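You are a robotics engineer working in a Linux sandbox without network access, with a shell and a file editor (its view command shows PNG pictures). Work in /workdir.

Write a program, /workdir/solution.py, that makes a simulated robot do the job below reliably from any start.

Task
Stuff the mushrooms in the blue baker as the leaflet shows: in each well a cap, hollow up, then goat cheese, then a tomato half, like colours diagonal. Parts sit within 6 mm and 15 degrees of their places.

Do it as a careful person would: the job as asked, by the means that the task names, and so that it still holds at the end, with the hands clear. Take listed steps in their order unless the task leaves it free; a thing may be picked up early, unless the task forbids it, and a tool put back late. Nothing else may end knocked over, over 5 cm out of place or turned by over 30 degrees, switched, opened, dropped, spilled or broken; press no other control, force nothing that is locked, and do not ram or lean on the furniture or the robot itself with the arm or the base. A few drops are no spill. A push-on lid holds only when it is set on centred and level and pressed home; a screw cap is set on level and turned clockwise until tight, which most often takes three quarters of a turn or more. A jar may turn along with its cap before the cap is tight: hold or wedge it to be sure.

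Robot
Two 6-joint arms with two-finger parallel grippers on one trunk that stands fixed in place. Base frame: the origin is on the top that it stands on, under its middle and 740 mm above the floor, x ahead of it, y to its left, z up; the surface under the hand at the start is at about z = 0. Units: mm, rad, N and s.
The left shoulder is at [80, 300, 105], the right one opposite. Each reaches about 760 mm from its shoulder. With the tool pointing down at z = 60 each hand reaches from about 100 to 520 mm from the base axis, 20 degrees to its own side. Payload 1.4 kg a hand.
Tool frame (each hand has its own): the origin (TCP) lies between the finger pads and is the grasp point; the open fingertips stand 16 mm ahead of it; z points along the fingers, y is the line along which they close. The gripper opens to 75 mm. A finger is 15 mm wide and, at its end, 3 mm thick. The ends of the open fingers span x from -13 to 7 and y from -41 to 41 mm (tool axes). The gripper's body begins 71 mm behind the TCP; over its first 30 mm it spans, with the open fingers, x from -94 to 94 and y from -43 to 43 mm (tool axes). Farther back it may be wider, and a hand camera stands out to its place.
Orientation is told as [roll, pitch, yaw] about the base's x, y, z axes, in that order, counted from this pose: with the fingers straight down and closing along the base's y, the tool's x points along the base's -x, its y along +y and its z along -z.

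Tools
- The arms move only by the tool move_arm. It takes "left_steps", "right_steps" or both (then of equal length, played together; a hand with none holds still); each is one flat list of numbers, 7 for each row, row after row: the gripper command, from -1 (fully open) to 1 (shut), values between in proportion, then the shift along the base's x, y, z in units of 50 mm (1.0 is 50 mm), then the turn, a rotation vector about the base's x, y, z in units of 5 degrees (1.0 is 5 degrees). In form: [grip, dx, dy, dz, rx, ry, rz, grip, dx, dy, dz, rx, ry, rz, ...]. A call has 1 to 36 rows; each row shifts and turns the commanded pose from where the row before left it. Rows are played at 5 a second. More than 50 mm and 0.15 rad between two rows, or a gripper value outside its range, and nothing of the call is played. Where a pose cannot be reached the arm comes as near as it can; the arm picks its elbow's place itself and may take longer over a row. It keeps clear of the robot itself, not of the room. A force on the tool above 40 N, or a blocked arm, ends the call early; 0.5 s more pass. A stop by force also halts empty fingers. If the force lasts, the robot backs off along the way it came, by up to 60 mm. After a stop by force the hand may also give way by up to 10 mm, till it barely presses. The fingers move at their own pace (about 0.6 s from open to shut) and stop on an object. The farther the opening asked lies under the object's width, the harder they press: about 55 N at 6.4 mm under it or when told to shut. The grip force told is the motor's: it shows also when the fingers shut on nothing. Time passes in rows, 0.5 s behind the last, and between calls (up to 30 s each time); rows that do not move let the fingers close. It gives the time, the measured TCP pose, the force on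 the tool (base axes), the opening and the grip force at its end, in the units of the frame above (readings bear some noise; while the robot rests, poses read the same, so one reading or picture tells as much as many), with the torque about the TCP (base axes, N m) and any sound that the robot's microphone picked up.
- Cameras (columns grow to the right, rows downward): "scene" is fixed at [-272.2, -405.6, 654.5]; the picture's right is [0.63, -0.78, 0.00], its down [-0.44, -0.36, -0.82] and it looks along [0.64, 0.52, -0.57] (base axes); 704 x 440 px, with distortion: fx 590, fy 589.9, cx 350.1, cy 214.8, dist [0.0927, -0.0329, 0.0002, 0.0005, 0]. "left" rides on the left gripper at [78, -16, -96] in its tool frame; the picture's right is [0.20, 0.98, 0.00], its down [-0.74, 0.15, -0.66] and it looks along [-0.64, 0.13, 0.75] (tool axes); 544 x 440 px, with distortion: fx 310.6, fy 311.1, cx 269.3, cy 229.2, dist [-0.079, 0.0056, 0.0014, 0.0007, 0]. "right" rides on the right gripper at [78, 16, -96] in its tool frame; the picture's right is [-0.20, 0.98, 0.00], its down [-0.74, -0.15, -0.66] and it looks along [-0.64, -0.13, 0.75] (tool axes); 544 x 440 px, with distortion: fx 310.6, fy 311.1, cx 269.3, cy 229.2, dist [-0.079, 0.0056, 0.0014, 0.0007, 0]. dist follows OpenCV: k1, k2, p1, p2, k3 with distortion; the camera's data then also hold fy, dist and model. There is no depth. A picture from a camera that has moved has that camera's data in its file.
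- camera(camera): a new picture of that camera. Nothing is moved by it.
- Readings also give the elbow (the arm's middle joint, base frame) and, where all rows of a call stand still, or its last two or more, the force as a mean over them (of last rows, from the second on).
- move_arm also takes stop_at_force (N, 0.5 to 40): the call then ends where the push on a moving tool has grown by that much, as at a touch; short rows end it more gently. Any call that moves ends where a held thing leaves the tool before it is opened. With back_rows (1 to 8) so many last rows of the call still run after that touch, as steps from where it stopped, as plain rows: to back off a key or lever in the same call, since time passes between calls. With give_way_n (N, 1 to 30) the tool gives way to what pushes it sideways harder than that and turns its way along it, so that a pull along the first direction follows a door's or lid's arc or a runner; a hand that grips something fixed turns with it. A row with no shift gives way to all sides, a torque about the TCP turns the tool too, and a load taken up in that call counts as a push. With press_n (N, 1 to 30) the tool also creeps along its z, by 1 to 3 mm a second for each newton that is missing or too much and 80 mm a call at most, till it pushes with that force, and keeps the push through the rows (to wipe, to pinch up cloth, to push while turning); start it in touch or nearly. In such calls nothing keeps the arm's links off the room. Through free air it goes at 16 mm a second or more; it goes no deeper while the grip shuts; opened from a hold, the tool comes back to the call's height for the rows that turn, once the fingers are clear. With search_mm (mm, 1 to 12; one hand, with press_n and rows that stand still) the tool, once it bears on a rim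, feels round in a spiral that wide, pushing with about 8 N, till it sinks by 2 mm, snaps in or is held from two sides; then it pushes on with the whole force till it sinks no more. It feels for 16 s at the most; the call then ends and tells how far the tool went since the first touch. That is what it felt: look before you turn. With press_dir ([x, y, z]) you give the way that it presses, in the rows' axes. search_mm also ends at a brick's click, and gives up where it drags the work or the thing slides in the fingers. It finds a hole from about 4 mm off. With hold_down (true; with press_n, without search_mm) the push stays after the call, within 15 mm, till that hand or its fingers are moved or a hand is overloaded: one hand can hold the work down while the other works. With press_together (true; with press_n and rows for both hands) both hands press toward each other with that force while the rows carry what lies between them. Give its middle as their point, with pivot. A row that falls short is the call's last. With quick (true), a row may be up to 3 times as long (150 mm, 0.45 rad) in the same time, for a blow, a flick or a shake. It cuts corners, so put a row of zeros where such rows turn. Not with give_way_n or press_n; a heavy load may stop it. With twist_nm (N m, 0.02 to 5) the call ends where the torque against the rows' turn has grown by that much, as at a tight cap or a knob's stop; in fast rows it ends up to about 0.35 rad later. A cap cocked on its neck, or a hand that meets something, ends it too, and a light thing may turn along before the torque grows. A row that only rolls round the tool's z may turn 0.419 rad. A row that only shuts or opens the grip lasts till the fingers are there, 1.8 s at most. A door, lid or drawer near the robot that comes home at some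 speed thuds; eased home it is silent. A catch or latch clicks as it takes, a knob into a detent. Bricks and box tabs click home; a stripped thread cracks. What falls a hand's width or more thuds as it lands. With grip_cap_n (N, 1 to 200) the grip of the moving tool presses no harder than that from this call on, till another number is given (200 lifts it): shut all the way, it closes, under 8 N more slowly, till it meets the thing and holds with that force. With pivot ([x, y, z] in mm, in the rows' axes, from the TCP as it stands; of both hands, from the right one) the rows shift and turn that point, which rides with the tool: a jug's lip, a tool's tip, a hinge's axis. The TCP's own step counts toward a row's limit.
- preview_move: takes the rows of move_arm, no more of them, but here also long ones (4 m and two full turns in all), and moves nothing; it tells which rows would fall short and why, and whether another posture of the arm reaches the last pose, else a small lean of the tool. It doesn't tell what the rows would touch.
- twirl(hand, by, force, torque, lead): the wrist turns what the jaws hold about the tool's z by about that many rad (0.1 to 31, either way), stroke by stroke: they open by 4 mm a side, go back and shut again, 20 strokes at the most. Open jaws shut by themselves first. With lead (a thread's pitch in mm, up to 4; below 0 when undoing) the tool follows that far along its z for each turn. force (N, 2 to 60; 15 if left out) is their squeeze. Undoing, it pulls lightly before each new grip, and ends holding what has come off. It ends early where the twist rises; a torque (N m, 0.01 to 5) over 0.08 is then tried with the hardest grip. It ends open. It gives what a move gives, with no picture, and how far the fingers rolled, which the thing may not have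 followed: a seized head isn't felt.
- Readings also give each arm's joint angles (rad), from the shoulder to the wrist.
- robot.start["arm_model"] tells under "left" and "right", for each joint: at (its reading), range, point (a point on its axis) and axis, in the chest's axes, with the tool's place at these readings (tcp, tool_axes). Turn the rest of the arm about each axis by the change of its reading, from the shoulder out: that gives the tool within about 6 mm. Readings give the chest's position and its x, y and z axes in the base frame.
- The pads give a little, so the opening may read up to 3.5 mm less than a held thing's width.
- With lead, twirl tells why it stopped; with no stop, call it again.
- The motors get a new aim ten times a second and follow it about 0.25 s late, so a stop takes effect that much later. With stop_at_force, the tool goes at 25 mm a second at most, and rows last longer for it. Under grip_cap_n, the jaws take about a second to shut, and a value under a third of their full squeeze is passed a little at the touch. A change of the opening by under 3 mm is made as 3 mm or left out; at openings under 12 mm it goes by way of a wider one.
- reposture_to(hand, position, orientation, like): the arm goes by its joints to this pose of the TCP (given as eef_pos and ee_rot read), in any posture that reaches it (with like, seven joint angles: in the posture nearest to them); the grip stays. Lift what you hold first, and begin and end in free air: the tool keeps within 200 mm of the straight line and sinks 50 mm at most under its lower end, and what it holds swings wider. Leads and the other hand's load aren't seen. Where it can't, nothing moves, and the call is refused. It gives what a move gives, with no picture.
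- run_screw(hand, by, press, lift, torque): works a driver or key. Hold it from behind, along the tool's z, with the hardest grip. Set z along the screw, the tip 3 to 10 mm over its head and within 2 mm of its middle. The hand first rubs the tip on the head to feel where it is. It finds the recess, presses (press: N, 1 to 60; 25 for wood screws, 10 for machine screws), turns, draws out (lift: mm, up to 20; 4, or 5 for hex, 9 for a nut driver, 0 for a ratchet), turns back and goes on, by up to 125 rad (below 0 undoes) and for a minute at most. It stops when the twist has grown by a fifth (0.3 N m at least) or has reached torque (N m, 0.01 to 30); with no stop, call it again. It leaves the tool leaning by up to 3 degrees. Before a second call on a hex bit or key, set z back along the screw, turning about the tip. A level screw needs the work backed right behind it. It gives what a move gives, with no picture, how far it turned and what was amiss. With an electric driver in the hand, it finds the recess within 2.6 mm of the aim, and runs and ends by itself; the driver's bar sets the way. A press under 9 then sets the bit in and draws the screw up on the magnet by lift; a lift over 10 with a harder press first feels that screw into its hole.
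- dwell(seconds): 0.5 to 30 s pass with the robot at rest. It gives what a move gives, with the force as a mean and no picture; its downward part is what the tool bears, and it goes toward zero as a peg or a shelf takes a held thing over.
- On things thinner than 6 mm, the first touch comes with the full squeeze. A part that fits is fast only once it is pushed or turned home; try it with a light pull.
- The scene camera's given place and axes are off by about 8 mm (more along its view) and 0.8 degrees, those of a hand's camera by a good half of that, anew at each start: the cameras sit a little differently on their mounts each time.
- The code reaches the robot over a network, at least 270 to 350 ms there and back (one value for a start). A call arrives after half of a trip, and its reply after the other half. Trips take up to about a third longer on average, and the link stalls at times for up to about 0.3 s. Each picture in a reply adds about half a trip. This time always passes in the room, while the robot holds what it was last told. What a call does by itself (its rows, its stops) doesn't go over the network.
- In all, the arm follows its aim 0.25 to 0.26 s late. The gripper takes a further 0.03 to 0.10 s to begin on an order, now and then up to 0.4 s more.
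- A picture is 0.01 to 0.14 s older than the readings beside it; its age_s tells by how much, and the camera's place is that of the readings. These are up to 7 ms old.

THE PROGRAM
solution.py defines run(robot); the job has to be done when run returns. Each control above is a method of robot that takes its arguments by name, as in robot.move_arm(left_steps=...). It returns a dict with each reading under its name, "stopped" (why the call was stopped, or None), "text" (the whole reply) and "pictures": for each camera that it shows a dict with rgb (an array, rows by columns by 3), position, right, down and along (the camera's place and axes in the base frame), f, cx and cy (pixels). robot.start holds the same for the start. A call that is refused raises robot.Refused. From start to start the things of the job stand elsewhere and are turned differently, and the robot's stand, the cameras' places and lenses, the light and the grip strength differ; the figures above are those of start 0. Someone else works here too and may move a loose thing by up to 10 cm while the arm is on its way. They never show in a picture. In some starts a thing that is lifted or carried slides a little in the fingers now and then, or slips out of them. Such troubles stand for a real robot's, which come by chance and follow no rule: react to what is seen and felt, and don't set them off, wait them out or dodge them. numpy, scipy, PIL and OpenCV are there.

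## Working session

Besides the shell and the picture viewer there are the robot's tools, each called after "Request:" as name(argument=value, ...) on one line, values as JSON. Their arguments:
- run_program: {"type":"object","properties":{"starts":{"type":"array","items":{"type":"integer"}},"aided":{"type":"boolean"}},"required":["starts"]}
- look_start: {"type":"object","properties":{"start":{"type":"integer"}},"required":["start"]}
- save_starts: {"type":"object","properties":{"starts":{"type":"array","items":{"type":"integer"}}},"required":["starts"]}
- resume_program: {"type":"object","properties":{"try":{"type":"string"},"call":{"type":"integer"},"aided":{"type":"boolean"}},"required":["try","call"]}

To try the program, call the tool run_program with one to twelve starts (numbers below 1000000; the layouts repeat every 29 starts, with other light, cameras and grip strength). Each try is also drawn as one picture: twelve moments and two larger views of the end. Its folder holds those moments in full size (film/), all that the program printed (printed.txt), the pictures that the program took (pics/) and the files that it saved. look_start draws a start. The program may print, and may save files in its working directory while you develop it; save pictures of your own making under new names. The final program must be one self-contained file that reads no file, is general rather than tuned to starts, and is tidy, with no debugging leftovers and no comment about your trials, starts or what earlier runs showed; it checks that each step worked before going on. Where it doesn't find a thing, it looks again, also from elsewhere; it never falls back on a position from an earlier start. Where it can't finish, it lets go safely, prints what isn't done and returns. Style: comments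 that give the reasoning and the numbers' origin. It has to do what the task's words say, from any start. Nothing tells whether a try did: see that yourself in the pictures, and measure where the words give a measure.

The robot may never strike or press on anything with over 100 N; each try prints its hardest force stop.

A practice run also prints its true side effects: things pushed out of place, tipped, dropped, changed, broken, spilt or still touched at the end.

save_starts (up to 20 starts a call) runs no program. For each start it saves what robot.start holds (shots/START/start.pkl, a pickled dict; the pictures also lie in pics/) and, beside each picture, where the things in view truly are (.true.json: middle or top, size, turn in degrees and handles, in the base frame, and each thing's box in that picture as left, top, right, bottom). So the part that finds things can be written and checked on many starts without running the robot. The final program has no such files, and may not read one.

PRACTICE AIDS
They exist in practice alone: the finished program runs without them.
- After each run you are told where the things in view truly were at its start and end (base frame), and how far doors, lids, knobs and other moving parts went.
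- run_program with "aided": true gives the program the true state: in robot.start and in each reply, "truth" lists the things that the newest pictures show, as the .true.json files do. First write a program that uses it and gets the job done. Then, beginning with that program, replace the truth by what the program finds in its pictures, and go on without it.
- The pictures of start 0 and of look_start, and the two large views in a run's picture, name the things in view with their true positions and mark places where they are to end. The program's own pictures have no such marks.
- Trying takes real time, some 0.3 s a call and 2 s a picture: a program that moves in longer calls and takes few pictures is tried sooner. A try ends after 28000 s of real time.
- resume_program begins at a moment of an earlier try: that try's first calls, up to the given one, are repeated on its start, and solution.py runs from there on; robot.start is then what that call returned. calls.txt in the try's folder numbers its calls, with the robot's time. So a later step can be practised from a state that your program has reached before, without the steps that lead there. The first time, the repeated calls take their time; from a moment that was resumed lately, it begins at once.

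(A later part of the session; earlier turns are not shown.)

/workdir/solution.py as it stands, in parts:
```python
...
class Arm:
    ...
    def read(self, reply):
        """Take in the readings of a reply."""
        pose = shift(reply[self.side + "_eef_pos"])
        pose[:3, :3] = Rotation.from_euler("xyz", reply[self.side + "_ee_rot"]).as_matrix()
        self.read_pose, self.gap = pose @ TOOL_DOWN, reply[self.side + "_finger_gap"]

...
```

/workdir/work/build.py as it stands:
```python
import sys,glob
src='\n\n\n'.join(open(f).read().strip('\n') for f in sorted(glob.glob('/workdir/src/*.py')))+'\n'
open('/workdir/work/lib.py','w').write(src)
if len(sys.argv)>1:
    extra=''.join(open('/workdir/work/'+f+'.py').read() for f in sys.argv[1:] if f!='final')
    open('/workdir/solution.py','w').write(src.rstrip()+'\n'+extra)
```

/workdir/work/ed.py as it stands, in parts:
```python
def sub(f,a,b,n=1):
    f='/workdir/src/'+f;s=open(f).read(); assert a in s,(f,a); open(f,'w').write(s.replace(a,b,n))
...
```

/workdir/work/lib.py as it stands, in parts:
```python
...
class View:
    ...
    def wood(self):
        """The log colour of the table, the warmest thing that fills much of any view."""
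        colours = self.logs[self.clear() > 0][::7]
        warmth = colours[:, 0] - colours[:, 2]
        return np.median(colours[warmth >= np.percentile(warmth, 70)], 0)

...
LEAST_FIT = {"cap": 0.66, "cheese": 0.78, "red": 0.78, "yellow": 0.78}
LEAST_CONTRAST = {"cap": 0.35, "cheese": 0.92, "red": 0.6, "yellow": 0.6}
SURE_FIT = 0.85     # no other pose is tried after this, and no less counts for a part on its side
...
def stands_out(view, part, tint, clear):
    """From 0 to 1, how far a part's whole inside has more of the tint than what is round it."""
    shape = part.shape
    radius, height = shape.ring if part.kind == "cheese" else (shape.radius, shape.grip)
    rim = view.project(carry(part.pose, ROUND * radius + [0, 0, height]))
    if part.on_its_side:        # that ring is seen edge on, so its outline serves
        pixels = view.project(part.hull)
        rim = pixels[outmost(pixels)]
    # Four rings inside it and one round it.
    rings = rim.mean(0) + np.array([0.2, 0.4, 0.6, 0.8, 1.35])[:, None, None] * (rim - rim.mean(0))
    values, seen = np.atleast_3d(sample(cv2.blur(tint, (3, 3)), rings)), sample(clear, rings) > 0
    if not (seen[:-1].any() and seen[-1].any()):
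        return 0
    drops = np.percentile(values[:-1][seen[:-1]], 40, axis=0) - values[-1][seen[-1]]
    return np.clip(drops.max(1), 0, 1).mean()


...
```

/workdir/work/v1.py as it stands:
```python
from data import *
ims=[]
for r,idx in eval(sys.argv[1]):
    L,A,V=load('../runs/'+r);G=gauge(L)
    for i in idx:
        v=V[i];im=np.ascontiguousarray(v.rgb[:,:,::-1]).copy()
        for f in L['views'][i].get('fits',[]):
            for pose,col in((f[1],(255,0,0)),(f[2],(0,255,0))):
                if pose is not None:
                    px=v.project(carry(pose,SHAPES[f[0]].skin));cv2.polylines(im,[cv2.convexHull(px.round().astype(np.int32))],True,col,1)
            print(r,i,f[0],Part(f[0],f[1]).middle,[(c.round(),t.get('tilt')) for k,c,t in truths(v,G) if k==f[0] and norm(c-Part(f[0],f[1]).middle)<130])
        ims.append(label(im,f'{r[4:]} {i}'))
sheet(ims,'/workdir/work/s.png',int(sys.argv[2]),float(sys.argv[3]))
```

```bash
cd /workdir/work; cat > e_tmp.py <<'E'
from ed import *
sub('55_find.py','''    # Four rings inside it and one round it.
    rings = rim.mean(0) + np.array([0.2, 0.4, 0.6, 0.8, 1.35])[:, None, None] * (rim - rim.mean(0))
''','''    # Four rings inside it and one round it. A cap's hollow may be just as brown as the wood.
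    sizes = [0.75, 0.8, 0.85, 0.9, 1.35] if part.kind == "cap" else [0.2, 0.4, 0.6, 0.8, 1.35]
    rings = rim.mean(0) + np.array(sizes)[:, None, None] * (rim - rim.mean(0))
''')
sub('55_find.py','''"""From 0 to 1, how far a part's whole inside has more of the tint than what is round it."""''','''"""From 0 to 1, how far a part has more of the tint than what is round it, on all sides."""''')
sub('55_find.py','LEAST_CONTRAST = {"cap": 0.35,','LEAST_CONTRAST = {"cap": 0.4,')
E
python3 e_tmp.py; cd ..; python3 work/build.py; awk 'length>100' work/lib.py; cat work/devlog.py; cat work/g2.py; cat work/n.sh; cat work/ok.py
```

```text
# ======== development logging
import pickle as _pk, time as _time, traceback as _tb
np.set_printoptions(suppress=True, linewidth=200, precision=1)
LOG = dict(views=[], calls=[], notes=[]); TAG = ['']
def note(*a): LOG['notes'].append(' '.join(str(v) for v in a))
class _Robot:
    def __init__(s, r): s.r = r; s.start = r.start; s.Refused = r.Refused; s.n = 0; s.truth = r.start.get('truth')
    def __getattr__(s, name):
        def call(**k):
            out = getattr(s.r, name)(**k); s.n += 1
            if out.get('truth'): s.truth = out['truth']
            LOG['calls'].append((s.n, name, k, {a: b for a, b in out.items() if a not in ('pictures', 'truth', 'text', 'chest axes', 'chest position')}))
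            if out.get('stopped'): note('STOPPED', s.n, name, out['stopped'])
            if 'short' in out.get('text', '') and name == 'move_arm': note('SHORT', s.n, out['text'][out['text'].find('short') - 40:][:200])
            return out
        return call
def _look(self):
    r = self.robot.camera(camera=self.side); p = r['pictures'][self.side]; self.read_pose = told_pose(p) @ inv(self.told_mount); v = View(self, p); v.truth = r.get('truth'); v.index = len(LOG['views'])
    LOG['views'].append(dict(tag=TAG[0], n=self.robot.n, side=self.side, pic={**p, 'rgb': cv2.imencode('.png', p['rgb'])[1]}, truth=v.truth, gap=self.gap, error=self.error.copy(), load=None if self.load is None else (self.load.kind, self.load.pose.copy())))
    return v
Arm.look = _look
def logged(body):
    def run(robot):
        LOG['start'] = {k: v for k, v in robot.start.items() if k != 'pictures'}
        LOG['start']['pictures'] = {k: {**p, 'rgb': None} for k, p in robot.start['pictures'].items()}
        t = _time.process_time()
        try: body(_Robot(robot))
        except Exception: print(_tb.format_exc()[-1200:])
        print('cpu', round(_time.process_time() - t), 'views', len(LOG['views']))
        _pk.dump(LOG, open('log.pkl', 'wb')); open('notes.txt', 'w').write('\n'.join(LOG['notes']))
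    return run
def kind_of(t):
    n = t['name']
    return 'cap' if n == 'mushroom cap' else 'cheese' if 'cheese' in n else n.split()[0] if 'tomato' in n else None
def _tagged(cls, name):
    f = getattr(cls, name)
    def g(self, *a, **k):
        old = TAG[0]; TAG[0] = name if name not in ('get_bearings',) else 'survey'
        if name in ('pick',): note('PICK', self.robot.n, a[1].side, a[0].kind, a[0].middle, 'lean', round(float(lean(a[0].pose))), 'holds', len(a[2]))
        if name in ('deliver',): note('DELIVER', self.robot.n, a[0].side)
        if name == 'recover': note('RECOVER', self.robot.n, str(a[0])[:200])
        try:
            out = f(self, *a, **k)
            if name == 'accept': note('ACCEPT', self.robot.n, out, 'well', a[2], self.table.stacks[a[2]][-1].pose[:3, 3] - WELLS[a[2]] if out else '')
            if name == 'get_bearings': LOG['baker'] = self.table.baker; LOG['error'] = {a.side: a.error for a in self.arms}; note('LOOSE', [(p.kind, p.middle.round().tolist()) for p in self.table.loose])
            return out
        finally: TAG[0] = old
    setattr(cls, name, g)
for _n in ('get_bearings', 'pick', 'deliver', 'accept', 'examine', 'inspect', 'recover', 'search', 'find_baker_anew'): _tagged(Job, _n)
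_refit = refit_part
def refit_part(view, guess, spread, above=0, hiding=()):
    p = _refit(view, guess, spread, above, hiding)
    LOG['views'][view.index].setdefault('fits', []).append((guess.kind, guess.pose.copy(), None if p is None else p.pose.copy()))
    note('  fit v%d' % view.index, guess.kind, None if p is None else '%s lean %.0f z %.1f' % (p.middle - guess.middle, lean(p.pose), p.foot[2]), 'gap', view.gap)
    return p
_run = run
run = logged(_run)

_print = print
def print(*a, **k):
    if a[0] != "Setback:": _print(*a, **k)
    else: _print('SB', str(a[1])[:44], end='; ')
#!/bin/bash
# compact notes: n.sh RUN [context-before] -> lines before each RECOVER
grep -B${2:-5} -E "^RECOVER|^SHORT" /workdir/runs/$1/notes.txt | grep -v "^LOOSE" | sed 's/^  fit //; s/  */ /g; s/\[ /[/g; s/ gap / g/; s/ lean / l/; s/ z / z/' | cut -c1-110 | tr '\n' '|' | sed 's/|--|/\n/g; s/|\(RECOVER[^|]*\)|/|\1\n/g'; echo
"""judge a finished aided run from the last truth that shows the baker; list setbacks"""
from data import *
for d in sorted(glob.glob('../runs/'+sys.argv[1]+'*')):
    N=open(d+'/notes.txt').read().split('\n');print(d[8:],[x[8:50] for x in N if x.startswith('RECOVER')],'picks',sum(x.startswith('PICK') for x in N),'short',sum(x.startswith('SHORT') for x in N))
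```

```bash
cd /workdir; cat src/40_baker.py; cat work/data.py work/un.py
```

```text
# ---------------------------------------------------------------- the baker as a ruler

# The baker's measures, from edges fitted in close pictures. Its origin is under its
# middle, with x along the handles. Its outline is |x|^4.8 + |y|^4.8 = 88^4.8.
BAKER_HALF, BAKER_POWER, BAKER_TOP, BAKER_FOOT = 88.0, 4.8, 15.0, -1.4
HANDLE_END, HANDLE_HALF, HANDLE_TOP = 106.0, 30.0, 12.0
WELLS = 42.0 * np.array([[1, 1, 0], [-1, -1, 0], [1, -1, 0], [-1, 1, 0]])
WELL_RIM, WELL_FLOOR = (31.3, 13.6), (29.0, 7.3)      # radius and height of these edges
WELL_BOTTOM = 6.0
RIM, FLOOR, TOP, FOOT = range(4)        # the kinds of edge


def on_baker(x, y, grown=0.0):
    """Which points, in the baker's axes, lie over its body or handles."""
    body = abs(x) ** BAKER_POWER + abs(y) ** BAKER_POWER < (BAKER_HALF + grown) ** BAKER_POWER
    return body | (abs(x) < HANDLE_END + grown) & (abs(y) < HANDLE_HALF + grown)


def facing_like(pose, other):
    """The baker looks the same turned by half a turn; this is the way nearer to another pose."""
    return pose @ turn(2, 0 if pose[:2, 0] @ other[:2, 0] >= 0 else np.pi)


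def baker_edge_points():
    """Points on the baker's edges, their outward directions and which edge each is on."""
    edges = [(well + circle(48) * radius + [0, 0, z], circle(48), kind) for well in WELLS
             for kind, (radius, z) in ((RIM, WELL_RIM), (FLOOR, WELL_FLOOR))]
    side = circle(160)
    side = side / (abs(side) ** BAKER_POWER).sum(1, keepdims=True) ** (1 / BAKER_POWER)
    side = side[abs(side[:, 1]) * BAKER_HALF > HANDLE_HALF + 4]
    outward = unit(np.sign(side) * abs(side) ** (BAKER_POWER - 1))
    edges += [(side * BAKER_HALF + [0, 0, z], outward, kind)
              for kind, z in ((TOP, BAKER_TOP), (FOOT, BAKER_FOOT))]
    # A quarter of the handles' edges, short of their rounded corners.
    corner = np.array([HANDLE_END, HANDLE_HALF, HANDLE_TOP])
    end = np.linspace(corner - [0, HANDLE_HALF - 3, 0], corner - [0, 3, 0], 7)
    flank = np.linspace(corner - [14, 0, 0], corner - [3, 0, 0], 4)
    for mirror in np.sign(WELLS) + [0, 0, 1]:
        edges += [(points * mirror, np.tile(out * mirror, (len(points), 1)), TOP)
                  for points, out in ((end, [1, 0, 0]), (flank, [0, 1, 0]))]
    points, outward, kinds = zip(*edges)
    return np.vstack(points), np.vstack(outward), np.repeat(kinds, list(map(len, points)))


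BAKER_EDGES = baker_edge_points()


def spot_baker(view):
    """The baker's rough pose: where its shape holds the most blue against the least round it."""
    step = 4.0
    xs, ys = np.arange(0, 720, step), np.arange(-320, 680, step)
    logs, seen = view.from_above(view.logs, xs, ys, BAKER_TOP)
    if not seen.any():
        return None
    # Green over red tells the baker from the slate, which is bluish too: 0.28 lies between
    # them. The wood that fills most of the view sets the zero, whatever the light's colour.
    blue = logs[..., 1] - logs[..., 0]
    blue = np.clip((blue - np.percentile(blue[seen], 25) - 0.28) / 0.15, -1, 1) * seen
    x, y = np.meshgrid(*[np.arange(-32, 33) * step] * 2, indexing="ij")
    best = (0.3, None)      # a baker in full sight scores nearly 1
    for yaw in np.radians(np.arange(-90, 90, 7.5)):
        u, v = x * np.cos(yaw) + y * np.sin(yaw), y * np.cos(yaw) - x * np.sin(yaw)
        shape = 2.0 * on_baker(u, v) - on_baker(u, v, 16)
        score = cv2.filter2D(blue, -1, shape / abs(shape).sum(), borderType=cv2.BORDER_CONSTANT)
        i, j = np.unravel_index(score.argmax(), score.shape)
        if score[i, j] > best[0]:
            best = (score[i, j], shift([xs[i], ys[j], 0]) @ turn(2, yaw))
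    return best[1]


def fit_baker(view, guess, spread, hiding=(), filling=()):
    """Fit the baker's edges. Gives its pose and the edges, or None where too few agree.

    `hiding` and `filling` are the hulls of things about it, and in it (in its axes).
    """
    points, outward, kind = BAKER_EDGES
    logs, camera, x = view.logs, view.camera, np.zeros(6)
    bright, blue = logs.mean(2), logs[..., 2] - logs[..., 0]
    for reach in (12, 10, 8, 6, 4, 3, 2):       # pixels; the search narrows as the fit closes in
        pose = guess @ nudge(x)
        placed, out = carry(pose, points), outward @ pose[:3, :3].T
        pixels, normals = view.across(placed, np.cross([0, 0, 1], out), camera)
        lines, steps = scan_lines(pixels, normals, reach)
        clear = sample(view.clear([*hiding, *(carry(pose, hull) for hull in filling)]), lines)
        # A wall shows its foot only from the side that it faces.
        facing = (unit(camera[:3, 3] - placed) * out).sum(1)
        shown = np.choose(kind, [facing < 0.6, facing < -0.15, facing < 0.1, facing > 0.15])
        shown &= clear[:, abs(steps) <= 1].all(1)
        # A well's wall is darker than the top and the floor; outside, the blue ends.
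        signal = np.choose(kind[:, None], [sample(bright, lines), -sample(bright, lines),
                                           -sample(blue, lines), -sample(blue, lines)])
        offset, strength = peaks(rise(signal) * clear, steps)
        good = shown & (strength > FAINTEST_EDGE)
        if good.sum() < 30:     # under a third of one well's edges
            return None
        pixels = pixels + normals * offset[:, None]
        edges = Edges(view, points[good], pixels[good], normals[good])
        x = refine(lambda x: edges.misfit(guess @ nudge(x), camera), x, spread, blur_at(reach))
    agree = (abs(edges.misfit(guess @ nudge(x), camera)) < 1).sum()
    return (guess @ nudge(x), edges) if agree > max(30, 0.55 * shown.sum()) else None


def find_baker(view, hiding=(), filling=(), before=np.eye(4)):
    """Find and fit the baker in a view whose camera may be off by 15 mm and 3 degrees."""
    guess = spot_baker(view)
    if guess is None:
        return None
    return fit_baker(view, facing_like(guess, before), np.repeat([15, 0.06], 3), hiding, filling)


def find_fingers(views):
    """The open fingers' edges, which tell where the camera truly sits on the hand.

    In the mean of several views the room blurs away and the dark fingers stay sharp.
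    """
    view, mount = views[0], views[0].arm.told_mount
    mean = np.mean([each.logs.mean(2) for each in views], 0)
    points, tangents = [], []
    for side in (-1, 1):
        corners = finger_outline(view.gap, side)
        for a, b, count in zip(corners, corners[1:], (14, 3, 2, 8, 14)):
            for t in (np.arange(count) + 0.5) / count:
                points.append(a + t * (b - a))
                tangents.append(unit(a - b) * side)
    points, tangents = np.array(points[3:-3]), np.array(tangents[3:-3])
    # Try every shift of the camera up to three times its usual error, then close in.
    # Each point's contrast is clipped, so that no single bright edge decides.
    normals = view.across(points, tangents, mount)[1]
    shifts = np.stack(np.meshgrid(*[np.arange(-14.0, 15)] * 3), -1).reshape(-1, 3)
    pixels = view.project(points - shifts[:, None], mount)
    soft = cv2.GaussianBlur(mean, (0, 0), 1.2)
    contrast = sample(soft, pixels + normals) - sample(soft, pixels - normals)
    x = np.zeros(len(ERROR_SPREAD))
    x[CAMERA_SHIFT] = shifts[np.clip(contrast, -0.04, 0.12).sum(1).argmax()]
    for reach in (5, 3, 2):
        pixels, normals = view.across(points, tangents, view.arm.mount(x))
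        lines, steps = scan_lines(pixels, normals, reach)
        offset, strength = peaks(rise(sample(np.exp(mean), lines)), steps)
        good = strength > 2     # grey levels a pixel
        pixels = pixels + normals * offset[:, None]
        edges = Edges(view, points[good], pixels[good], normals[good])
        x = refine(lambda x: edges.misfit(np.eye(4), view.arm.mount(x)), x, ERROR_SPREAD, 0.4)
    view.arm.error = x
    return edges


def calibrate(fingers, sightings):
    """Find the arms' errors by making all sightings of the baker agree on one level pose.

    Gives that pose and each sighting's typical misfit in pixels.
    """
    arms, start = [edges.view.arm for edges in fingers], laid_flat(sightings[0][0])

    def unpack(x):
        baker = start @ nudge([x[0], x[1], 0, 0, 0, x[2]])
        return baker, dict(zip(arms, x[3:].reshape(len(arms), -1)))

    def misfits(x):
        (baker, errors), found = unpack(x), []
        for pose, edges in sightings:
            arm, error = edges.view.arm, errors[edges.view.arm]
            camera = arm.true_pose(edges.view.joints, error) @ arm.mount(error)
            # A sighting is also off as a whole by the joints' play, so it counts half.
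            found.append(edges.misfit(facing_like(baker, pose), camera) / 2)
        return found + [edges.misfit(np.eye(4), arm.mount(errors[arm]))
                        for edges, arm in zip(fingers, arms)]

    x = np.concatenate([np.zeros(3)] + [arm.error for arm in arms])
    spread = np.r_[50, 50, 0.2, np.tile(ERROR_SPREAD, len(arms))]
    for noise in (8, 3, 1, 0.5):
        x = refine(lambda x: np.concatenate(misfits(x)), x, spread, noise, rounds=3)
    baker, errors = unpack(x)
    for arm in arms:
        arm.error = errors[arm]
    return baker, np.array([2 * np.median(abs(each)) for each in misfits(x)[:len(sightings)]])
import sys,pickle,glob,time;sys.path.insert(0,'/workdir/work')
from lib import *
from sheet import sheet
np.set_printoptions(suppress=True,linewidth=220,precision=1)
def kind_of(t):
    n=t['name'];return 'cap' if n=='mushroom cap' else 'cheese' if 'cheese' in n else n.split()[0] if 'tomato' in n else None
class Rb: pass
import functools
@functools.lru_cache(26)
def _images(v):
    rgb=cv2.imdecode(v.png,1);soft=cv2.GaussianBlur(rgb.astype(np.float32),(0,0),.8);return rgb,soft,np.log(soft+8)
class LV(View):
    def __init__(s,a,p):
        View.__init__(s,a,{**p,'rgb':np.zeros((3,3,3),np.uint8)});s.png=p['rgb']
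        for k in('rgb','soft','logs'): del s.__dict__[k]
    def __getattr__(s,k):
        if k in('rgb','soft','logs'): return _images(s)[('rgb','soft','logs').index(k)]
        raise AttributeError(k)
def load(d):
    L=pickle.load(open(d+'/log.pkl','rb'));r=Rb();r.start=L['start'];A={s:Arm(r,s) for s in('left','right')};V=[]
    for i,e in enumerate(L['views']):
        a=A[e['side']];a.gap=e['gap'];a.read_pose=told_pose(e['pic'])@inv(a.told_mount);v=LV(a,e['pic']);v.tag=e['tag'];v.truth=e['truth'];v.index=i;v.n=e['n'];v.load=e['load'];V.append(v)
    for a in A.values():
        a.read(r.start);a.error=[e['error'] for e in L['views'] if e['side']==a.side][-1] if 'error' not in L else L['error'][a.side]
    return L,A,V
def label(im,t,y=18):
    im=np.ascontiguousarray(im);cv2.putText(im,t,(4,y),0,.5,(0,0,0),3);cv2.putText(im,t,(4,y),0,.5,(0,255,0),1);return im
def gauge(L):
    b=[t for t in L['start']['truth'] if 'baker' in t['name']][0];B=L['baker']
    return B@inv(shift([*b['centre'][:2],0])@turn(2,np.radians(b['yaw']+90)*.5+.5*np.arctan2(B[1,0],B[0,0])))
def truths(v,G):
    return [(kind_of(t),carry(G,np.array([t['centre']],float))[0],t) for t in v.truth if kind_of(t)]
def crop(v,p,mm,size=200,gamma=True):
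    uv=v.project(p[None])[0];h=mm*310/((p-v.camera[:3,3])@v.camera[:3,2]);k=size/(2*h)
    M=np.array([[k,0,size/2-k*uv[0]],[0,k,size/2-k*uv[1]]]);im=cv2.warpAffine(v.rgb,M,(size,size),flags=cv2.INTER_CUBIC)[:,:,::-1]
    if gamma: im=np.clip(im*(190/max(np.percentile(im[size//4:-size//4,size//4:-size//4],90),30)),0,255).astype(np.uint8)
    return np.ascontiguousarray(im),M
def target(v,G):
    T=truths(v,G);return min(T,key=lambda t:norm(t[1][:2]-v.tool[:2,3]) if v.tag=='hover' else norm(v.project(t[1][None])[0]-[269,126])) if T else None
def replay(d,n=None):
    """A job with the table as surveyed in a logged run, and the arms as after call n."""
    from fake import F
    L,A,V=load(d);r=F(0);r.start=L['start'];j=Job(r);j.arms=[A['left'],A['right']]
    last=[o for m,name,k,o in L['calls'] if 'left_eef_pos' in o and (n is None or m<=n)][-1];r.r=last
    for a in j.arms: a.robot=r;a.read(last)
    S=[v for v in V if v.tag=='survey'];j.table.baker=L['baker'];j.table.survey(S);j.take_in(S)
    return L,V,j
if __name__=='__main__':
    L,A,V=load(sys.argv[1]);sheet([label(V[i].rgb[:,:,::-1],f'{i} {V[i].tag}') for i in eval(sys.argv[2])],'/workdir/work/s.png',int(sys.argv[3]),float(sys.argv[4]))
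"""views of an unaided run, from its pics folder"""
from data import *
import json
def load_pics(run,start):
    r=Rb();r.start=pickle.load(open(f'../shots/{start}/start.pkl','rb'));A={s:Arm(r,s) for s in('left','right')};V={}
    for f in sorted(glob.glob(f'../runs/{run}/pics/*.png')):
        n,side=f.split('/')[-1][:-4].split('_')
        if int(n)==0: continue
        p=json.load(open(f[:-3]+'json'));p['rgb']=cv2.imencode('.png',cv2.imread(f)[:,:,::-1])[1];a=A[side];a.read_pose=told_pose(p)@inv(a.told_mount);a.gap=75.;V[int(n)]=LV(a,p)
    for a in A.values(): a.read(r.start)
    return r,A,V
def recal(A,S):
    for a in A.values(): a.error=np.zeros(18)
    fingers=[];sight=[]
    for side,cnt in(('left',8),('right',5)):
        own=[v for v in S if v.arm.side==side][-cnt-4:]
        fingers.append(find_fingers(own[:cnt]));print(side,'fingers',A[side].error[CAMERA_SHIFT],len(fingers[-1].points));sight+=list(filter(None,map(find_baker,own)))
    b,mis=calibrate(fingers,sight);return b,mis,fingers,sight
def show(e): return f'zeros {np.degrees(e[ZEROS])} arm {e[ARM_SHIFT]} hand {e[HAND_SHIFT]} cam {e[CAMERA_SHIFT]} turn {np.degrees(e[CAMERA_TURN]).round(2).tolist()}'
if __name__=='__main__':
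    r,A,V=load_pics('030_start108',108);S=list(V.values())[:21]
    b,mis,F,sight=recal(A,S);print(b[:3,3],mis,[e.view.arm.side[0] for _,e in sight])
    for a in A.values(): print(a.side,show(a.error))
    L,A2,V2=load('../runs/031_start108');print(L['baker'][:3,3])
    for a in A2.values(): print(a.side,show(a.error))
    T=Table();T.baker=b;T.survey(S)
    for n in (657,662,665,674,678,681,692,697,700):
        v=V[n];v.gap=75 if n in(657,674,692) else 40.4
        g=Part('yellow',shift([373,-154,0]));p=fit_part(v,g,(12,4,.1,0),(14,10,7,5,3,2),v.clear())
        tips=carry(v.tool,FINGERTIPS*[1,20,1])
        print(n,p[0].foot,p[1:],'tool',v.tool[:3,3],'tips z',tips[:,2].min().round(1),'read z',v.arm.links(v.joints)[-1][2,3].round(1),'q',np.degrees(v.joints).round())
```

```bash
cd /workdir; rm -rf src_ctx10a; cp -r src src_ctx10a; python3 work/build.py devlog g2; python3 -c "import ast;ast.parse(open('solution.py').read())"
```

```text
(no output)
```

Request:
run_program(starts=[137,166,111,112,113,114,115,116], aided=true)

```text
start 137: the program ran to its end; ended at 920 s after 615 calls; force stops 0; side effects: none; picture: runs/033_start137/film.png
truly, at the start (base frame, mm): blue mushroom baker middle [325.0, 176.0, 8.0], turned -89.0 degrees; mushroom cap middle [220.0, 268.0, 15.0], turned 165.0 degrees; goat cheese round middle [112.0, -130.0, 10.0], turned 159.0 degrees; red tomato half middle [459.0, -40.0, 18.0], turned 161.0 degrees; mushroom cap middle [442.0, 357.0, 18.0], turned 23.0 degrees; goat cheese round middle [578.0, -42.0, 10.0], turned -48.0 degrees; yellow tomato half middle [109.0, -2.0, 11.0], turned -102.0 degrees; mushroom cap middle [181.0, 489.0, 12.0], turned -75.0 degrees; goat cheese round middle [327.0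, -82.0, 17.0], turned 27.0 degrees; yellow tomato half middle [373.0, -154.0, 11.0], turned 74.0 degrees; mushroom cap middle [200.0, 70.0, 16.0], turned 117.0 degrees; goat cheese round middle [489.0, -154.0, 10.0], turned 43.0 degrees; red tomato half middle [406.0, -73.0, 18.0], turned -110.0 degrees; yellow probe lead middle [377.0, -289.0, 2.0]; red-tied lamb shank middle [393.0, -387.0, 32.0], turned 0.0 degrees; red probe lead middle [377.0, -209.0, 2.0]
truly, at the end (base frame, mm): blue mushroom baker middle [325.0, 176.0, 8.0], turned -89.0 degrees; mushroom cap middle [281.0, 217.0, 18.0], turned 174.0 degrees; goat cheese round middle [367.0, 219.0, 31.0], turned -136.0 degrees; red tomato half middle [283.0, 134.0, 52.0], turned -175.0 degrees; mushroom cap middle [366.0, 135.0, 18.0], turned -82.0 degrees; goat cheese round middle [366.0, 136.0, 31.0], turned -17.0 degrees; yellow tomato half middle [368.0, 135.0, 52.0], turned -56.0 degrees; mushroom cap middle [366.0, 220.0, 18.0], turned -13.0 degrees; goat cheese round middle [283.0, 135.0, 31.0], turned 66.0 degrees; yellow tomato half middle [282.0, 217.0, 52.0], turned 106.0 degrees; mushroom cap middle [282.0, 135.0, 18.0], turned 9.0 degrees; goat cheese round middle [282.0, 217.0, 31.0], turned 118.0 degrees; red tomato half middle [366.0, 220.0, 52.0], turned -79.0 degrees; yellow probe middle [247.0, -310.0, 6.0], turned 90.0 degrees; small maple board middle [306.0, 394.0, 6.0], turned -78.0 degrees; red-tied lamb shank middle [393.0, -387.0, 32.0], turned 0.0 degrees
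SB stopped in row 2 (left hand): the held thing; SB stopped in row 6 (left hand): the held thing; SB the goat cheese wasn't seen where it lay; All four mushrooms are stuffed.
cpu 82 views 139

start 166: the program ran to its end; ended at 828 s after 543 calls; force stops 0; side effects: none; picture: runs/033_start166/film.png
truly, at the start (base frame, mm): blue mushroom baker middle [325.0, 176.0, 8.0], turned -89.0 degrees; mushroom cap middle [220.0, 268.0, 15.0], turned 165.0 degrees; goat cheese round middle [112.0, -130.0, 10.0], turned 159.0 degrees; red tomato half middle [459.0, -40.0, 18.0], turned 161.0 degrees; mushroom cap middle [442.0, 357.0, 18.0], turned 23.0 degrees; goat cheese round middle [578.0, -42.0, 10.0], turned -48.0 degrees; yellow tomato half middle [109.0, -2.0, 11.0], turned -102.0 degrees; goat cheese round middle [327.0, -82.0, 17.0], turned 27.0 degrees; yellow tomato half middle [373.0, -154.0, 11.0], turned 74.0 degrees; mushroom cap middle [200.0, 70.0, 16.0], turned 117.0 degrees; goat cheese round middle [489.0, -154.0, 10.0], turned 43.0 degrees; red tomato half middle [406.0, -73.0, 18.0], turned -110.0 degrees; yellow probe lead middle [377.0, -289.0, 2.0]; red-tied lamb shank middle [393.0, -387.0, 32.0], turned 0.0 degrees; red probe lead middle [377.0, -209.0, 2.0]; small maple board middle [306.0, 394.0, 6.0], turned -78.0 degrees
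truly, at the end (base frame, mm): blue mushroom baker middle [325.0, 176.0, 8.0], turned -89.0 degrees; mushroom cap middle [282.0, 217.0, 18.0], turned 174.0 degrees; goat cheese round middle [283.0, 217.0, 31.0], turned -139.0 degrees; red tomato half middle [283.0, 135.0, 52.0], turned -174.0 degrees; mushroom cap middle [365.0, 218.0, 18.0], turned -178.0 degrees; goat cheese round middle [284.0, 135.0, 31.0], turned -136.0 degrees; yellow tomato half middle [283.0, 217.0, 52.0], turned -41.0 degrees; mushroom cap middle [368.0, 135.0, 18.0], turned -111.0 degrees; goat cheese round middle [367.0, 135.0, 31.0], turned 35.0 degrees; yellow tomato half middle [368.0, 135.0, 52.0], turned -104.0 degrees; mushroom cap middle [283.0, 133.0, 18.0], turned 81.0 degrees; goat cheese round middle [365.0, 219.0, 31.0], turned 90.0 degrees; red tomato half middle [365.0, 219.0, 52.0], turned -79.0 degrees; yellow probe middle [247.0, -310.0, 6.0], turned 90.0 degrees; small maple board middle [306.0, 394.0, 6.0], turned -78.0 degrees; yellow plug middle [231.0, -270.0, 6.0], turned 90.0 degrees
SB the mushroom cap sits askew; All four mushrooms are stuffed.
cpu 73 views 132

start 111: the program ran to its end; ended at 733 s after 531 calls; force stops 0; side effects: none; picture: runs/033_start111/film.png
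truly, at the start (base frame, mm): blue mushroom baker middle [330.0, 180.0, 8.0], turned -90.0 degrees; mushroom cap middle [361.0, 477.0, 24.0], turned -169.0 degrees; goat cheese round middle [516.0, -112.0, 10.0], turned -33.0 degrees; red tomato half middle [183.0, -55.0, 14.0], turned -169.0 degrees; mushroom cap middle [326.0, 297.0, 19.0], turned -23.0 degrees; goat cheese round middle [285.0, -5.0, 17.0], turned -62.0 degrees; yellow tomato half middle [115.0, 176.0, 11.0], turned 158.0 degrees; mushroom cap middle [225.0, 247.0, 17.0], turned -140.0 degrees; goat cheese round middle [460.0, 33.0, 17.0], turned -42.0 degrees; yellow tomato half middle [256.0, -92.0, 15.0], turned -126.0 degrees; mushroom cap middle [483.0, 440.0, 12.0], turned -92.0 degrees; goat cheese round middle [334.0, -96.0, 14.0], turned -171.0 degrees; red tomato half middle [146.0, 83.0, 11.0], turned 54.0 degrees; yellow probe lead middle [377.0, -289.0, 2.0]; red-tied lamb shank middle [393.0, -387.0, 32.0], turned 0.0 degrees; red probe lead middle [377.0, -209.0, 2.0]
truly, at the end (base frame, mm): blue mushroom baker middle [330.0, 180.0, 8.0], turned -90.0 degrees; mushroom cap middle [289.0, 138.0, 18.0], turned 116.0 degrees; goat cheese round middle [289.0, 222.0, 31.0], turned 18.0 degrees; red tomato half middle [371.0, 221.0, 52.0], turned -165.0 degrees; mushroom cap middle [374.0, 138.0, 18.0], turned -65.0 degrees; goat cheese round middle [289.0, 139.0, 31.0], turned -47.0 degrees; yellow tomato half middle [288.0, 222.0, 52.0], turned -105.0 degrees; mushroom cap middle [290.0, 222.0, 18.0], turned -120.0 degrees; goat cheese round middle [374.0, 135.0, 31.0], turned -48.0 degrees; yellow tomato half middle [373.0, 139.0, 52.0], turned -105.0 degrees; mushroom cap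 middle [372.0, 222.0, 18.0], turned -174.0 degrees; goat cheese round middle [372.0, 222.0, 31.0], turned -141.0 degrees; red tomato half middle [288.0, 138.0, 52.0], turned 83.0 degrees; yellow probe middle [247.0, -310.0, 6.0], turned 90.0 degrees; small maple board middle [341.0, 396.0, 6.0], turned -94.0 degrees; red-tied lamb shank middle [393.0, -387.0, 32.0], turned 0.0 degrees
All four mushrooms are stuffed.
cpu 68 views 124

start 112: the program ran to its end; ended at 801 s after 532 calls; force stops 0; side effects: none; picture: runs/033_start112/film.png
truly, at the start (base frame, mm): blue mushroom baker middle [330.0, 180.0, 8.0], turned -90.0 degrees; mushroom cap middle [309.0, 530.0, 12.0], turned 69.0 degrees; goat cheese round middle [282.0, -103.0, 10.0], turned -140.0 degrees; red tomato half middle [457.0, 35.0, 18.0], turned 8.0 degrees; mushroom cap middle [410.0, 284.0, 22.0], turned 135.0 degrees; goat cheese round middle [80.0, 47.0, 10.0], turned -90.0 degrees; yellow tomato half middle [350.0, -113.0, 11.0], turned -103.0 degrees; mushroom cap middle [299.0, 303.0, 24.0], turned 6.0 degrees; goat cheese round middle [372.0, 13.0, 17.0], turned 48.0 degrees; yellow tomato half middle [457.0, -148.0, 11.0], turned 70.0 degrees; mushroom cap middle [165.0, 167.0, 12.0], turned -156.0 degrees; goat cheese round middle [161.0, 306.0, 10.0], turned -124.0 degrees; red tomato half middle [153.0, -65.0, 11.0], turned -109.0 degrees; yellow probe lead middle [377.0, -289.0, 2.0]; red-tied lamb shank middle [393.0, -387.0, 32.0], turned 0.0 degrees; red probe lead middle [377.0, -209.0, 2.0]
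truly, at the end (base frame, mm): blue mushroom baker middle [330.0, 180.0, 8.0], turned -90.0 degrees; mushroom cap middle [287.0, 139.0, 18.0], turned -31.0 degrees; goat cheese round middle [372.0, 221.0, 31.0], turned -96.0 degrees; red tomato half middle [372.0, 223.0, 52.0], turned 32.0 degrees; mushroom cap middle [373.0, 136.0, 18.0], turned 111.0 degrees; goat cheese round middle [288.0, 140.0, 31.0], turned -41.0 degrees; yellow tomato half middle [371.0, 140.0, 52.0], turned -73.0 degrees; mushroom cap middle [288.0, 221.0, 18.0], turned 6.0 degrees; goat cheese round middle [372.0, 138.0, 31.0], turned 63.0 degrees; yellow tomato half middle [287.0, 221.0, 52.0], turned 161.0 degrees; mushroom cap middle [372.0, 222.0, 18.0], turned -119.0 degrees; goat cheese round middle [287.0, 222.0, 31.0], turned -116.0 degrees; red tomato half middle [289.0, 139.0, 52.0], turned -94.0 degrees; yellow probe middle [247.0, -310.0, 6.0], turned 90.0 degrees; small maple board middle [344.0, 386.0, 6.0], turned -90.0 degrees; red-tied lamb shank middle [393.0, -387.0, 32.0], turned 0.0 degrees
SB stopped in row 11 (left hand): the held thin; SB the goat cheese wasn't seen where it lay; SB there is no free way; All four mushrooms are stuffed.
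cpu 79 views 130

start 113: the program ran to its end; ended at 825 s after 547 calls; force stops 0; side effects: none; picture: runs/033_start113/film.png
truly, at the start (base frame, mm): blue mushroom baker middle [361.0, 80.0, 8.0], turned -87.0 degrees; mushroom cap middle [458.0, 353.0, 12.0], turned 57.0 degrees; goat cheese round middle [299.0, -140.0, 17.0], turned -27.0 degrees; red tomato half middle [319.0, -206.0, 11.0], turned 152.0 degrees; mushroom cap middle [173.0, 331.0, 12.0], turned 133.0 degrees; goat cheese round middle [229.0, -120.0, 17.0], turned 87.0 degrees; yellow tomato half middle [57.0, -97.0, 11.0], turned -91.0 degrees; mushroom cap middle [283.0, 373.0, 24.0], turned 76.0 degrees; goat cheese round middle [248.0, -228.0, 10.0], turned 8.0 degrees; yellow tomato half middle [168.0, 103.0, 11.0], turned 173.0 degrees; mushroom cap middle [159.0, 201.0, 12.0], turned -86.0 degrees; goat cheese round middle [473.0, -181.0, 17.0], turned -160.0 degrees; red tomato half middle [379.0, -114.0, 18.0], turned 128.0 degrees; red probe lead middle [377.0, -309.0, 2.0]; small maple board middle [318.0, 295.0, 6.0], turned -91.0 degrees; yellow probe lead middle [377.0, -389.0, 2.0]
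truly, at the end (base frame, mm): blue mushroom baker middle [361.0, 80.0, 8.0], turned -87.0 degrees; mushroom cap middle [404.0, 40.0, 18.0], turned 15.0 degrees; goat cheese round middle [322.0, 35.0, 31.0], turned -47.0 degrees; red tomato half middle [401.0, 124.0, 52.0], turned -138.0 degrees; mushroom cap middle [400.0, 123.0, 18.0], turned 126.0 degrees; goat cheese round middle [317.0, 120.0, 31.0], turned 112.0 degrees; yellow tomato half middle [406.0, 40.0, 52.0], turned -20.0 degrees; mushroom cap middle [321.0, 34.0, 18.0], turned 0.0 degrees; goat cheese round middle [400.0, 124.0, 31.0], turned -87.0 degrees; yellow tomato half middle [316.0, 121.0, 52.0], turned -169.0 degrees; mushroom cap middle [317.0, 120.0, 18.0], turned -53.0 degrees; goat cheese round middle [406.0, 40.0, 31.0], turned -149.0 degrees; red tomato half middle [321.0, 34.0, 52.0], turned 131.0 degrees; red probe middle [247.0, -330.0, 6.0], turned 90.0 degrees; yellow plug middle [231.0, -370.0, 6.0], turned 90.0 degrees; yellow probe middle [247.0, -410.0, 6.0], turned 90.0 degrees
SB the goat cheese wasn't seen where it lay; All four mushrooms are stuffed.
cpu 73 views 126

start 114: the program ran to its end; ended at 857 s after 584 calls; force stops 0; side effects: none; picture: runs/033_start114/film.png
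truly, at the start (base frame, mm): blue mushroom baker middle [362.0, 167.0, 8.0], turned -91.0 degrees; mushroom cap middle [394.0, 286.0, 18.0], turned 115.0 degrees; goat cheese round middle [227.0, -79.0, 17.0], turned 40.0 degrees; red tomato half middle [342.0, -128.0, 11.0], turned -180.0 degrees; mushroom cap middle [277.0, 313.0, 24.0], turned -4.0 degrees; goat cheese round middle [268.0, -139.0, 10.0], turned 172.0 degrees; yellow tomato half middle [210.0, 201.0, 11.0], turned 84.0 degrees; mushroom cap middle [168.0, 296.0, 12.0], turned 97.0 degrees; goat cheese round middle [560.0, -78.0, 10.0], turned 170.0 degrees; yellow tomato half middle [316.0, 33.0, 18.0], turned -114.0 degrees; goat cheese round middle [400.0, 27.0, 17.0], turned 103.0 degrees; red tomato half middle [448.0, -162.0, 11.0], turned 178.0 degrees; yellow probe lead middle [377.0, -289.0, 2.0]; red-tied lamb shank middle [393.0, -387.0, 32.0], turned 0.0 degrees; red probe lead middle [377.0, -209.0, 2.0]; small maple board middle [330.0, 388.0, 6.0], turned -90.0 degrees
truly, at the end (base frame, mm): blue mushroom baker middle [362.0, 167.0, 8.0], turned -91.0 degrees; mushroom cap middle [321.0, 208.0, 18.0], turned 134.0 degrees; goat cheese round middle [319.0, 126.0, 31.0], turned 3.0 degrees; red tomato half middle [405.0, 208.0, 52.0], turned -150.0 degrees; mushroom cap middle [319.0, 125.0, 18.0], turned -65.0 degrees; goat cheese round middle [321.0, 210.0, 31.0], turned -118.0 degrees; yellow tomato half middle [403.0, 123.0, 52.0], turned 82.0 degrees; mushroom cap middle [402.0, 124.0, 18.0], turned 110.0 degrees; goat cheese round middle [404.0, 207.0, 31.0], turned -118.0 degrees; yellow tomato half middle [321.0, 209.0, 52.0], turned -62.0 degrees; mushroom cap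 middle [404.0, 207.0, 18.0], turned -119.0 degrees; goat cheese round middle [402.0, 125.0, 31.0], turned 115.0 degrees; red tomato half middle [319.0, 125.0, 52.0], turned -161.0 degrees; yellow probe middle [247.0, -310.0, 6.0], turned 90.0 degrees; small maple board middle [330.0, 388.0, 6.0], turned -90.0 degrees; red-tied lamb shank middle [393.0, -387.0, 32.0], turned 0.0 degrees
SB stopped in row 2 (left hand): the held thing; SB stopped in row 4 (right hand): the held thin; All four mushrooms are stuffed.
cpu 75 views 128

start 115: the program ran to its end; ended at 797 s after 500 calls; force stops 0; side effects: none; picture: runs/033_start115/film.png
truly, at the start (base frame, mm): blue mushroom baker middle [330.0, 80.0, 8.0], turned -90.0 degrees; mushroom cap middle [447.0, 171.0, 12.0], turned -150.0 degrees; goat cheese round middle [298.0, -243.0, 10.0], turned -111.0 degrees; red tomato half middle [251.0, -87.0, 18.0], turned 26.0 degrees; mushroom cap middle [177.0, 329.0, 12.0], turned 112.0 degrees; goat cheese round middle [353.0, -173.0, 17.0], turned 108.0 degrees; yellow tomato half middle [202.0, -94.0, 18.0], turned -4.0 degrees; mushroom cap middle [404.0, 315.0, 24.0], turned -50.0 degrees; goat cheese round middle [474.0, -216.0, 10.0], turned -176.0 degrees; yellow tomato half middle [61.0, -57.0, 11.0], turned 26.0 degrees; mushroom cap middle [200.0, 21.0, 12.0], turned 75.0 degrees; goat cheese round middle [143.0, 119.0, 10.0], turned 64.0 degrees; red tomato half middle [358.0, -60.0, 18.0], turned 82.0 degrees; red probe lead middle [377.0, -309.0, 2.0]; small maple board middle [330.0, 288.0, 6.0], turned -90.0 degrees; yellow probe lead middle [377.0, -389.0, 2.0]
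truly, at the end (base frame, mm): blue mushroom baker middle [330.0, 80.0, 8.0], turned -90.0 degrees; mushroom cap middle [373.0, 122.0, 18.0], turned -157.0 degrees; goat cheese round middle [374.0, 40.0, 31.0], turned -118.0 degrees; red tomato half middle [288.0, 37.0, 52.0], turned 33.0 degrees; mushroom cap middle [372.0, 38.0, 18.0], turned 112.0 degrees; goat cheese round middle [287.0, 37.0, 31.0], turned 124.0 degrees; yellow tomato half middle [289.0, 121.0, 52.0], turned 25.0 degrees; mushroom cap middle [289.0, 122.0, 18.0], turned -42.0 degrees; goat cheese round middle [373.0, 121.0, 31.0], turned -51.0 degrees; yellow tomato half middle [373.0, 39.0, 52.0], turned 3.0 degrees; mushroom cap middle [287.0, 37.0, 18.0], turned 91.0 degrees; goat cheese round middle [289.0, 121.0, 31.0], turned 108.0 degrees; red tomato half middle [372.0, 122.0, 52.0], turned 103.0 degrees; yellow plug middle [231.0, -370.0, 6.0], turned 90.0 degrees; red probe middle [247.0, -330.0, 6.0], turned 90.0 degrees; yellow probe middle [247.0, -410.0, 6.0], turned 90.0 degrees
SB the goat cheese wasn't seen where it lay; All four mushrooms are stuffed.
cpu 71 views 121

start 116: the program ran to its end; ended at 726 s after 501 calls; force stops 0; side effects: none; picture: runs/033_start116/film.png
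truly, at the start (base frame, mm): blue mushroom baker middle [356.0, 181.0, 8.0], turned -87.0 degrees; mushroom cap middle [364.0, 439.0, 24.0], turned 50.0 degrees; goat cheese round middle [532.0, -106.0, 10.0], turned -98.0 degrees; red tomato half middle [448.0, -17.0, 18.0], turned -127.0 degrees; mushroom cap middle [261.0, 85.0, 14.0], turned -138.0 degrees; goat cheese round middle [107.0, 53.0, 10.0], turned -102.0 degrees; yellow tomato half middle [340.0, -43.0, 18.0], turned 143.0 degrees; mushroom cap middle [207.0, 387.0, 24.0], turned 135.0 degrees; goat cheese round middle [327.0, -147.0, 10.0], turned 169.0 degrees; yellow tomato half middle [196.0, -104.0, 11.0], turned 0.0 degrees; mushroom cap middle [398.0, 65.0, 16.0], turned 149.0 degrees; goat cheese round middle [121.0, 181.0, 10.0], turned 51.0 degrees; red tomato half middle [241.0, -133.0, 11.0], turned 82.0 degrees; yellow probe lead middle [377.0, -289.0, 2.0]; red-tied lamb shank middle [393.0, -387.0, 32.0], turned 0.0 degrees; red probe lead middle [377.0, -209.0, 2.0]
truly, at the end (base frame, mm): blue mushroom baker middle [356.0, 181.0, 8.0], turned -87.0 degrees; mushroom cap middle [315.0, 135.0, 18.0], turned 144.0 degrees; goat cheese round middle [312.0, 221.0, 31.0], turned 1.0 degrees; red tomato half middle [394.0, 225.0, 52.0], turned -94.0 degrees; mushroom cap middle [311.0, 221.0, 18.0], turned -113.0 degrees; goat cheese round middle [399.0, 141.0, 31.0], turned 13.0 degrees; yellow tomato half middle [400.0, 142.0, 52.0], turned 169.0 degrees; mushroom cap middle [394.0, 225.0, 18.0], turned 116.0 degrees; goat cheese round middle [394.0, 224.0, 31.0], turned -152.0 degrees; yellow tomato half middle [311.0, 222.0, 52.0], turned 41.0 degrees; mushroom cap middle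 [400.0, 140.0, 18.0], turned 142.0 degrees; goat cheese round middle [316.0, 136.0, 31.0], turned 46.0 degrees; red tomato half middle [317.0, 135.0, 52.0], turned 122.0 degrees; small maple board middle [257.0, 421.0, 6.0], turned -82.0 degrees; yellow probe middle [247.0, -310.0, 6.0], turned 90.0 degrees; red-tied lamb shank middle [393.0, -387.0, 32.0], turned 0.0 degrees
SB the goat cheese wasn't seen where it lay; SB the goat cheese wasn't seen where it lay; All four mushrooms are stuffed.
cpu 79 views 121
```

```bash
cd /workdir/work; cp ../work/final_v1.py /tmp/v1.py; for r in 137 166 112 113 114 115 116; do echo == $r; ./n.sh 033_start$r 5; done
```

```text
== 137
v31 cap [-1.3 -0.5 1.2] l19 z0.7 g74.6|DELIVER 98 left|v32 cap [-0.4 0.7 0.9] l4 z49.0 g53.6|v33 cap [-0.2 0.2 0.3] l4 z22.4 g53.6|STOPPED 106 move_arm stopped in row 2 (left hand): the held thing left the tool; the commanded pose is now the|RECOVER 106 stopped in row 2 (left hand): the held thing left the tool; the commanded pose is now the measured
v65 cheese [0. -0.1 0.5] l4 z7.5 g74.5
v66 cheese [0.7 2.4 1.9] l6 z7.2 g47.5|v67 cheese [-0.9 -0.6 2.4] l1 z9.1 g47.5|DELIVER 265 left|STOPPED 266 move_arm stopped in row 6 (left hand): the held thing left the tool; the commanded pose is now the|RECOVER 266 stopped in row 6 (left hand): the held thing left the tool; the commanded pose is now the measured
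ACCEPT 272 True well 2 [-1.6 0.1 6. ]
v68 cap [-0.2 -0.4 -0.1] l2 z5.3 g74.6|ACCEPT 272 True well 3 [-0.2 -0.4 6. ]|PICK 272 right cheese [371.8 68. 10. ] l0 holds 17|v69 cheese None g75.0|RECOVER 275 the goat cheese wasn't seen where it lay

== 166
v43 cap [-0. 0. 0.4] l12 z24.2 g54.8|v44 cap [-0.2 -0. 0.4] l10 z12.1 g54.8|v45 cap [4.6 0.4 0. ] l2 z6.1 g74.8|ACCEPT 153 False well 0 |v45 cap [-0. 0. -0.1] l2 z5.9 g74.8|RECOVER 153 the mushroom cap sits askew

== 112
v66 cheese [2.1 0.4 -5.4] l16 z-3.9 g47.7|v67 cheese [0.1 1.6 -3.4] l5 z-0.7 g47.7|v68 cheese [0.1 0.4 -1.1] l4 z-2.3 g47.7|DELIVER 259 left|STOPPED 260 move_arm stopped in row 11 (left hand): the held thing left the tool; the commanded pose is now th|RECOVER 260 stopped in row 11 (left hand): the held thing left the tool; the commanded pose is now the measure
v69 cheese [-0.5 0.2 -0.1] l1 z21.0 g74.6
v69 cap [0.2 0.1 -0.1] l2 z5.6 g74.6|ACCEPT 266 True well 3 [-0.5 0.2 21. ]|PICK 266 left cheese [342. 178.2 25. ] l0 holds 17|v70 cheese None g74.6|RECOVER 268 the goat cheese wasn't seen where it lay
v71 cheese [-0.5 0.3 -0.1] l1 z21.2 g74.6
v71 cap [-0. 0. -0.] l2 z6.1 g74.6|ACCEPT 270 True well 3 [-0.5 0.3 21. ]|PICK 270 right cheese [291.6 137.2 43.4] l66 holds 18|v72 cheese [-2.1 -1.8 1.6] l39 z23.8 g74.9|RECOVER 274 there is no free way

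== 113
v73 cheese [1.1 0.3 0. ] l3 z20.3 g75.0|v73 cap [-0.2 -0.3 0.3] l1 z6.0 g75.0|ACCEPT 293 True well 2 [1.1 0.3 21. ]|PICK 293 right cheese [246.9 -228.6 10.7] l1 holds 17|v74 cheese None g75.0|RECOVER 295 the goat cheese wasn't seen where it lay

== 114
PICK 233 left cheese [225.4 -79.4 15.9] l2 holds 17|v60 cheese [-0. -0. 0.3] l2 z7.3 g74.6|v61 cheese [1.2 1. 1.6] l1 z8.3 g47.5|v62 cheese [0.1 0.2 1.5] l1 z8.3 g47.5|STOPPED 250 move_arm stopped in row 2 (left hand): the held thing left the tool; the commanded pose is now the|RECOVER 250 stopped in row 2 (left hand): the held thing left the tool; the commanded pose is now the measured
PICK 284 right cheese [558.6 -74.8 7.8] l3 holds 17
v71 cheese [-0.9 -0. -1.6] l3 z-1.7 g74.8|v72 cheese [0.6 3.6 -1.3] l0 z-1.4 g48.0|v73 cheese [1.2 2.4 -3.2] l2 z-3.7 g48.0|STOPPED 300 move_arm stopped in row 4 (right hand): the held thing left the tool; the commanded pose is now th|RECOVER 300 stopped in row 4 (right hand): the held thing left the tool; the commanded pose is now the measure

== 115
v79 cheese [0. 0.2 -0.4] l14 z14.8 g33.7|v80 cheese [0.1 0.2 -0.2] l14 z1.8 g33.7|PICK 331 left cheese [176.9 15.6 10.4] l0 holds 17|v81 cheese [1. -1.1 -1.3] l37 z-3.5 g75.0|v82 cheese None g47.0|RECOVER 338 the goat cheese wasn't seen where it lay

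== 116
ACCEPT 182 True well 3 [-0.1 -0.7 6. ]|PICK 182 left cheese [119.6 181.1 11.8] l5 holds 17|v52 cheese [-0. -0. 0.4] l3 z0.4 g75.1|v53 cheese [0.6 0.5 0.7] l3 z-0.2 g47.0|v54 cheese [0. -0.3 0.6] l2 z0.0 g47.0|SHORT 192 1: the arm would meet the robot's body; short by 3.0 mm and 0.0 rad)
v77 cheese [0. 0. -0.1] l2 z21.9 g32.4|v78 cheese [0.1 -0.1 -0.2] l1 z9.6 g32.4|PICK 309 left cheese [260.2 7.8 17.3] l0 holds 17|v79 cheese [0.5 -0.6 0.3] l4 z7.2 g74.8|v80 cheese None g47.8|RECOVER 316 the goat cheese wasn't seen where it lay
ACCEPT 320 True well 2 [-1.1 -0.1 21. ]
v81 cap [-0.5 -0.8 0.1] l1 z5.7 g74.8|ACCEPT 320 True well 3 [-0.5 -0.8 6. ]|PICK 320 left cheese [258.6 5.8 18.2] l0 holds 17|v82 cheese None g74.8|RECOVER 322 the goat cheese wasn't seen where it lay
```

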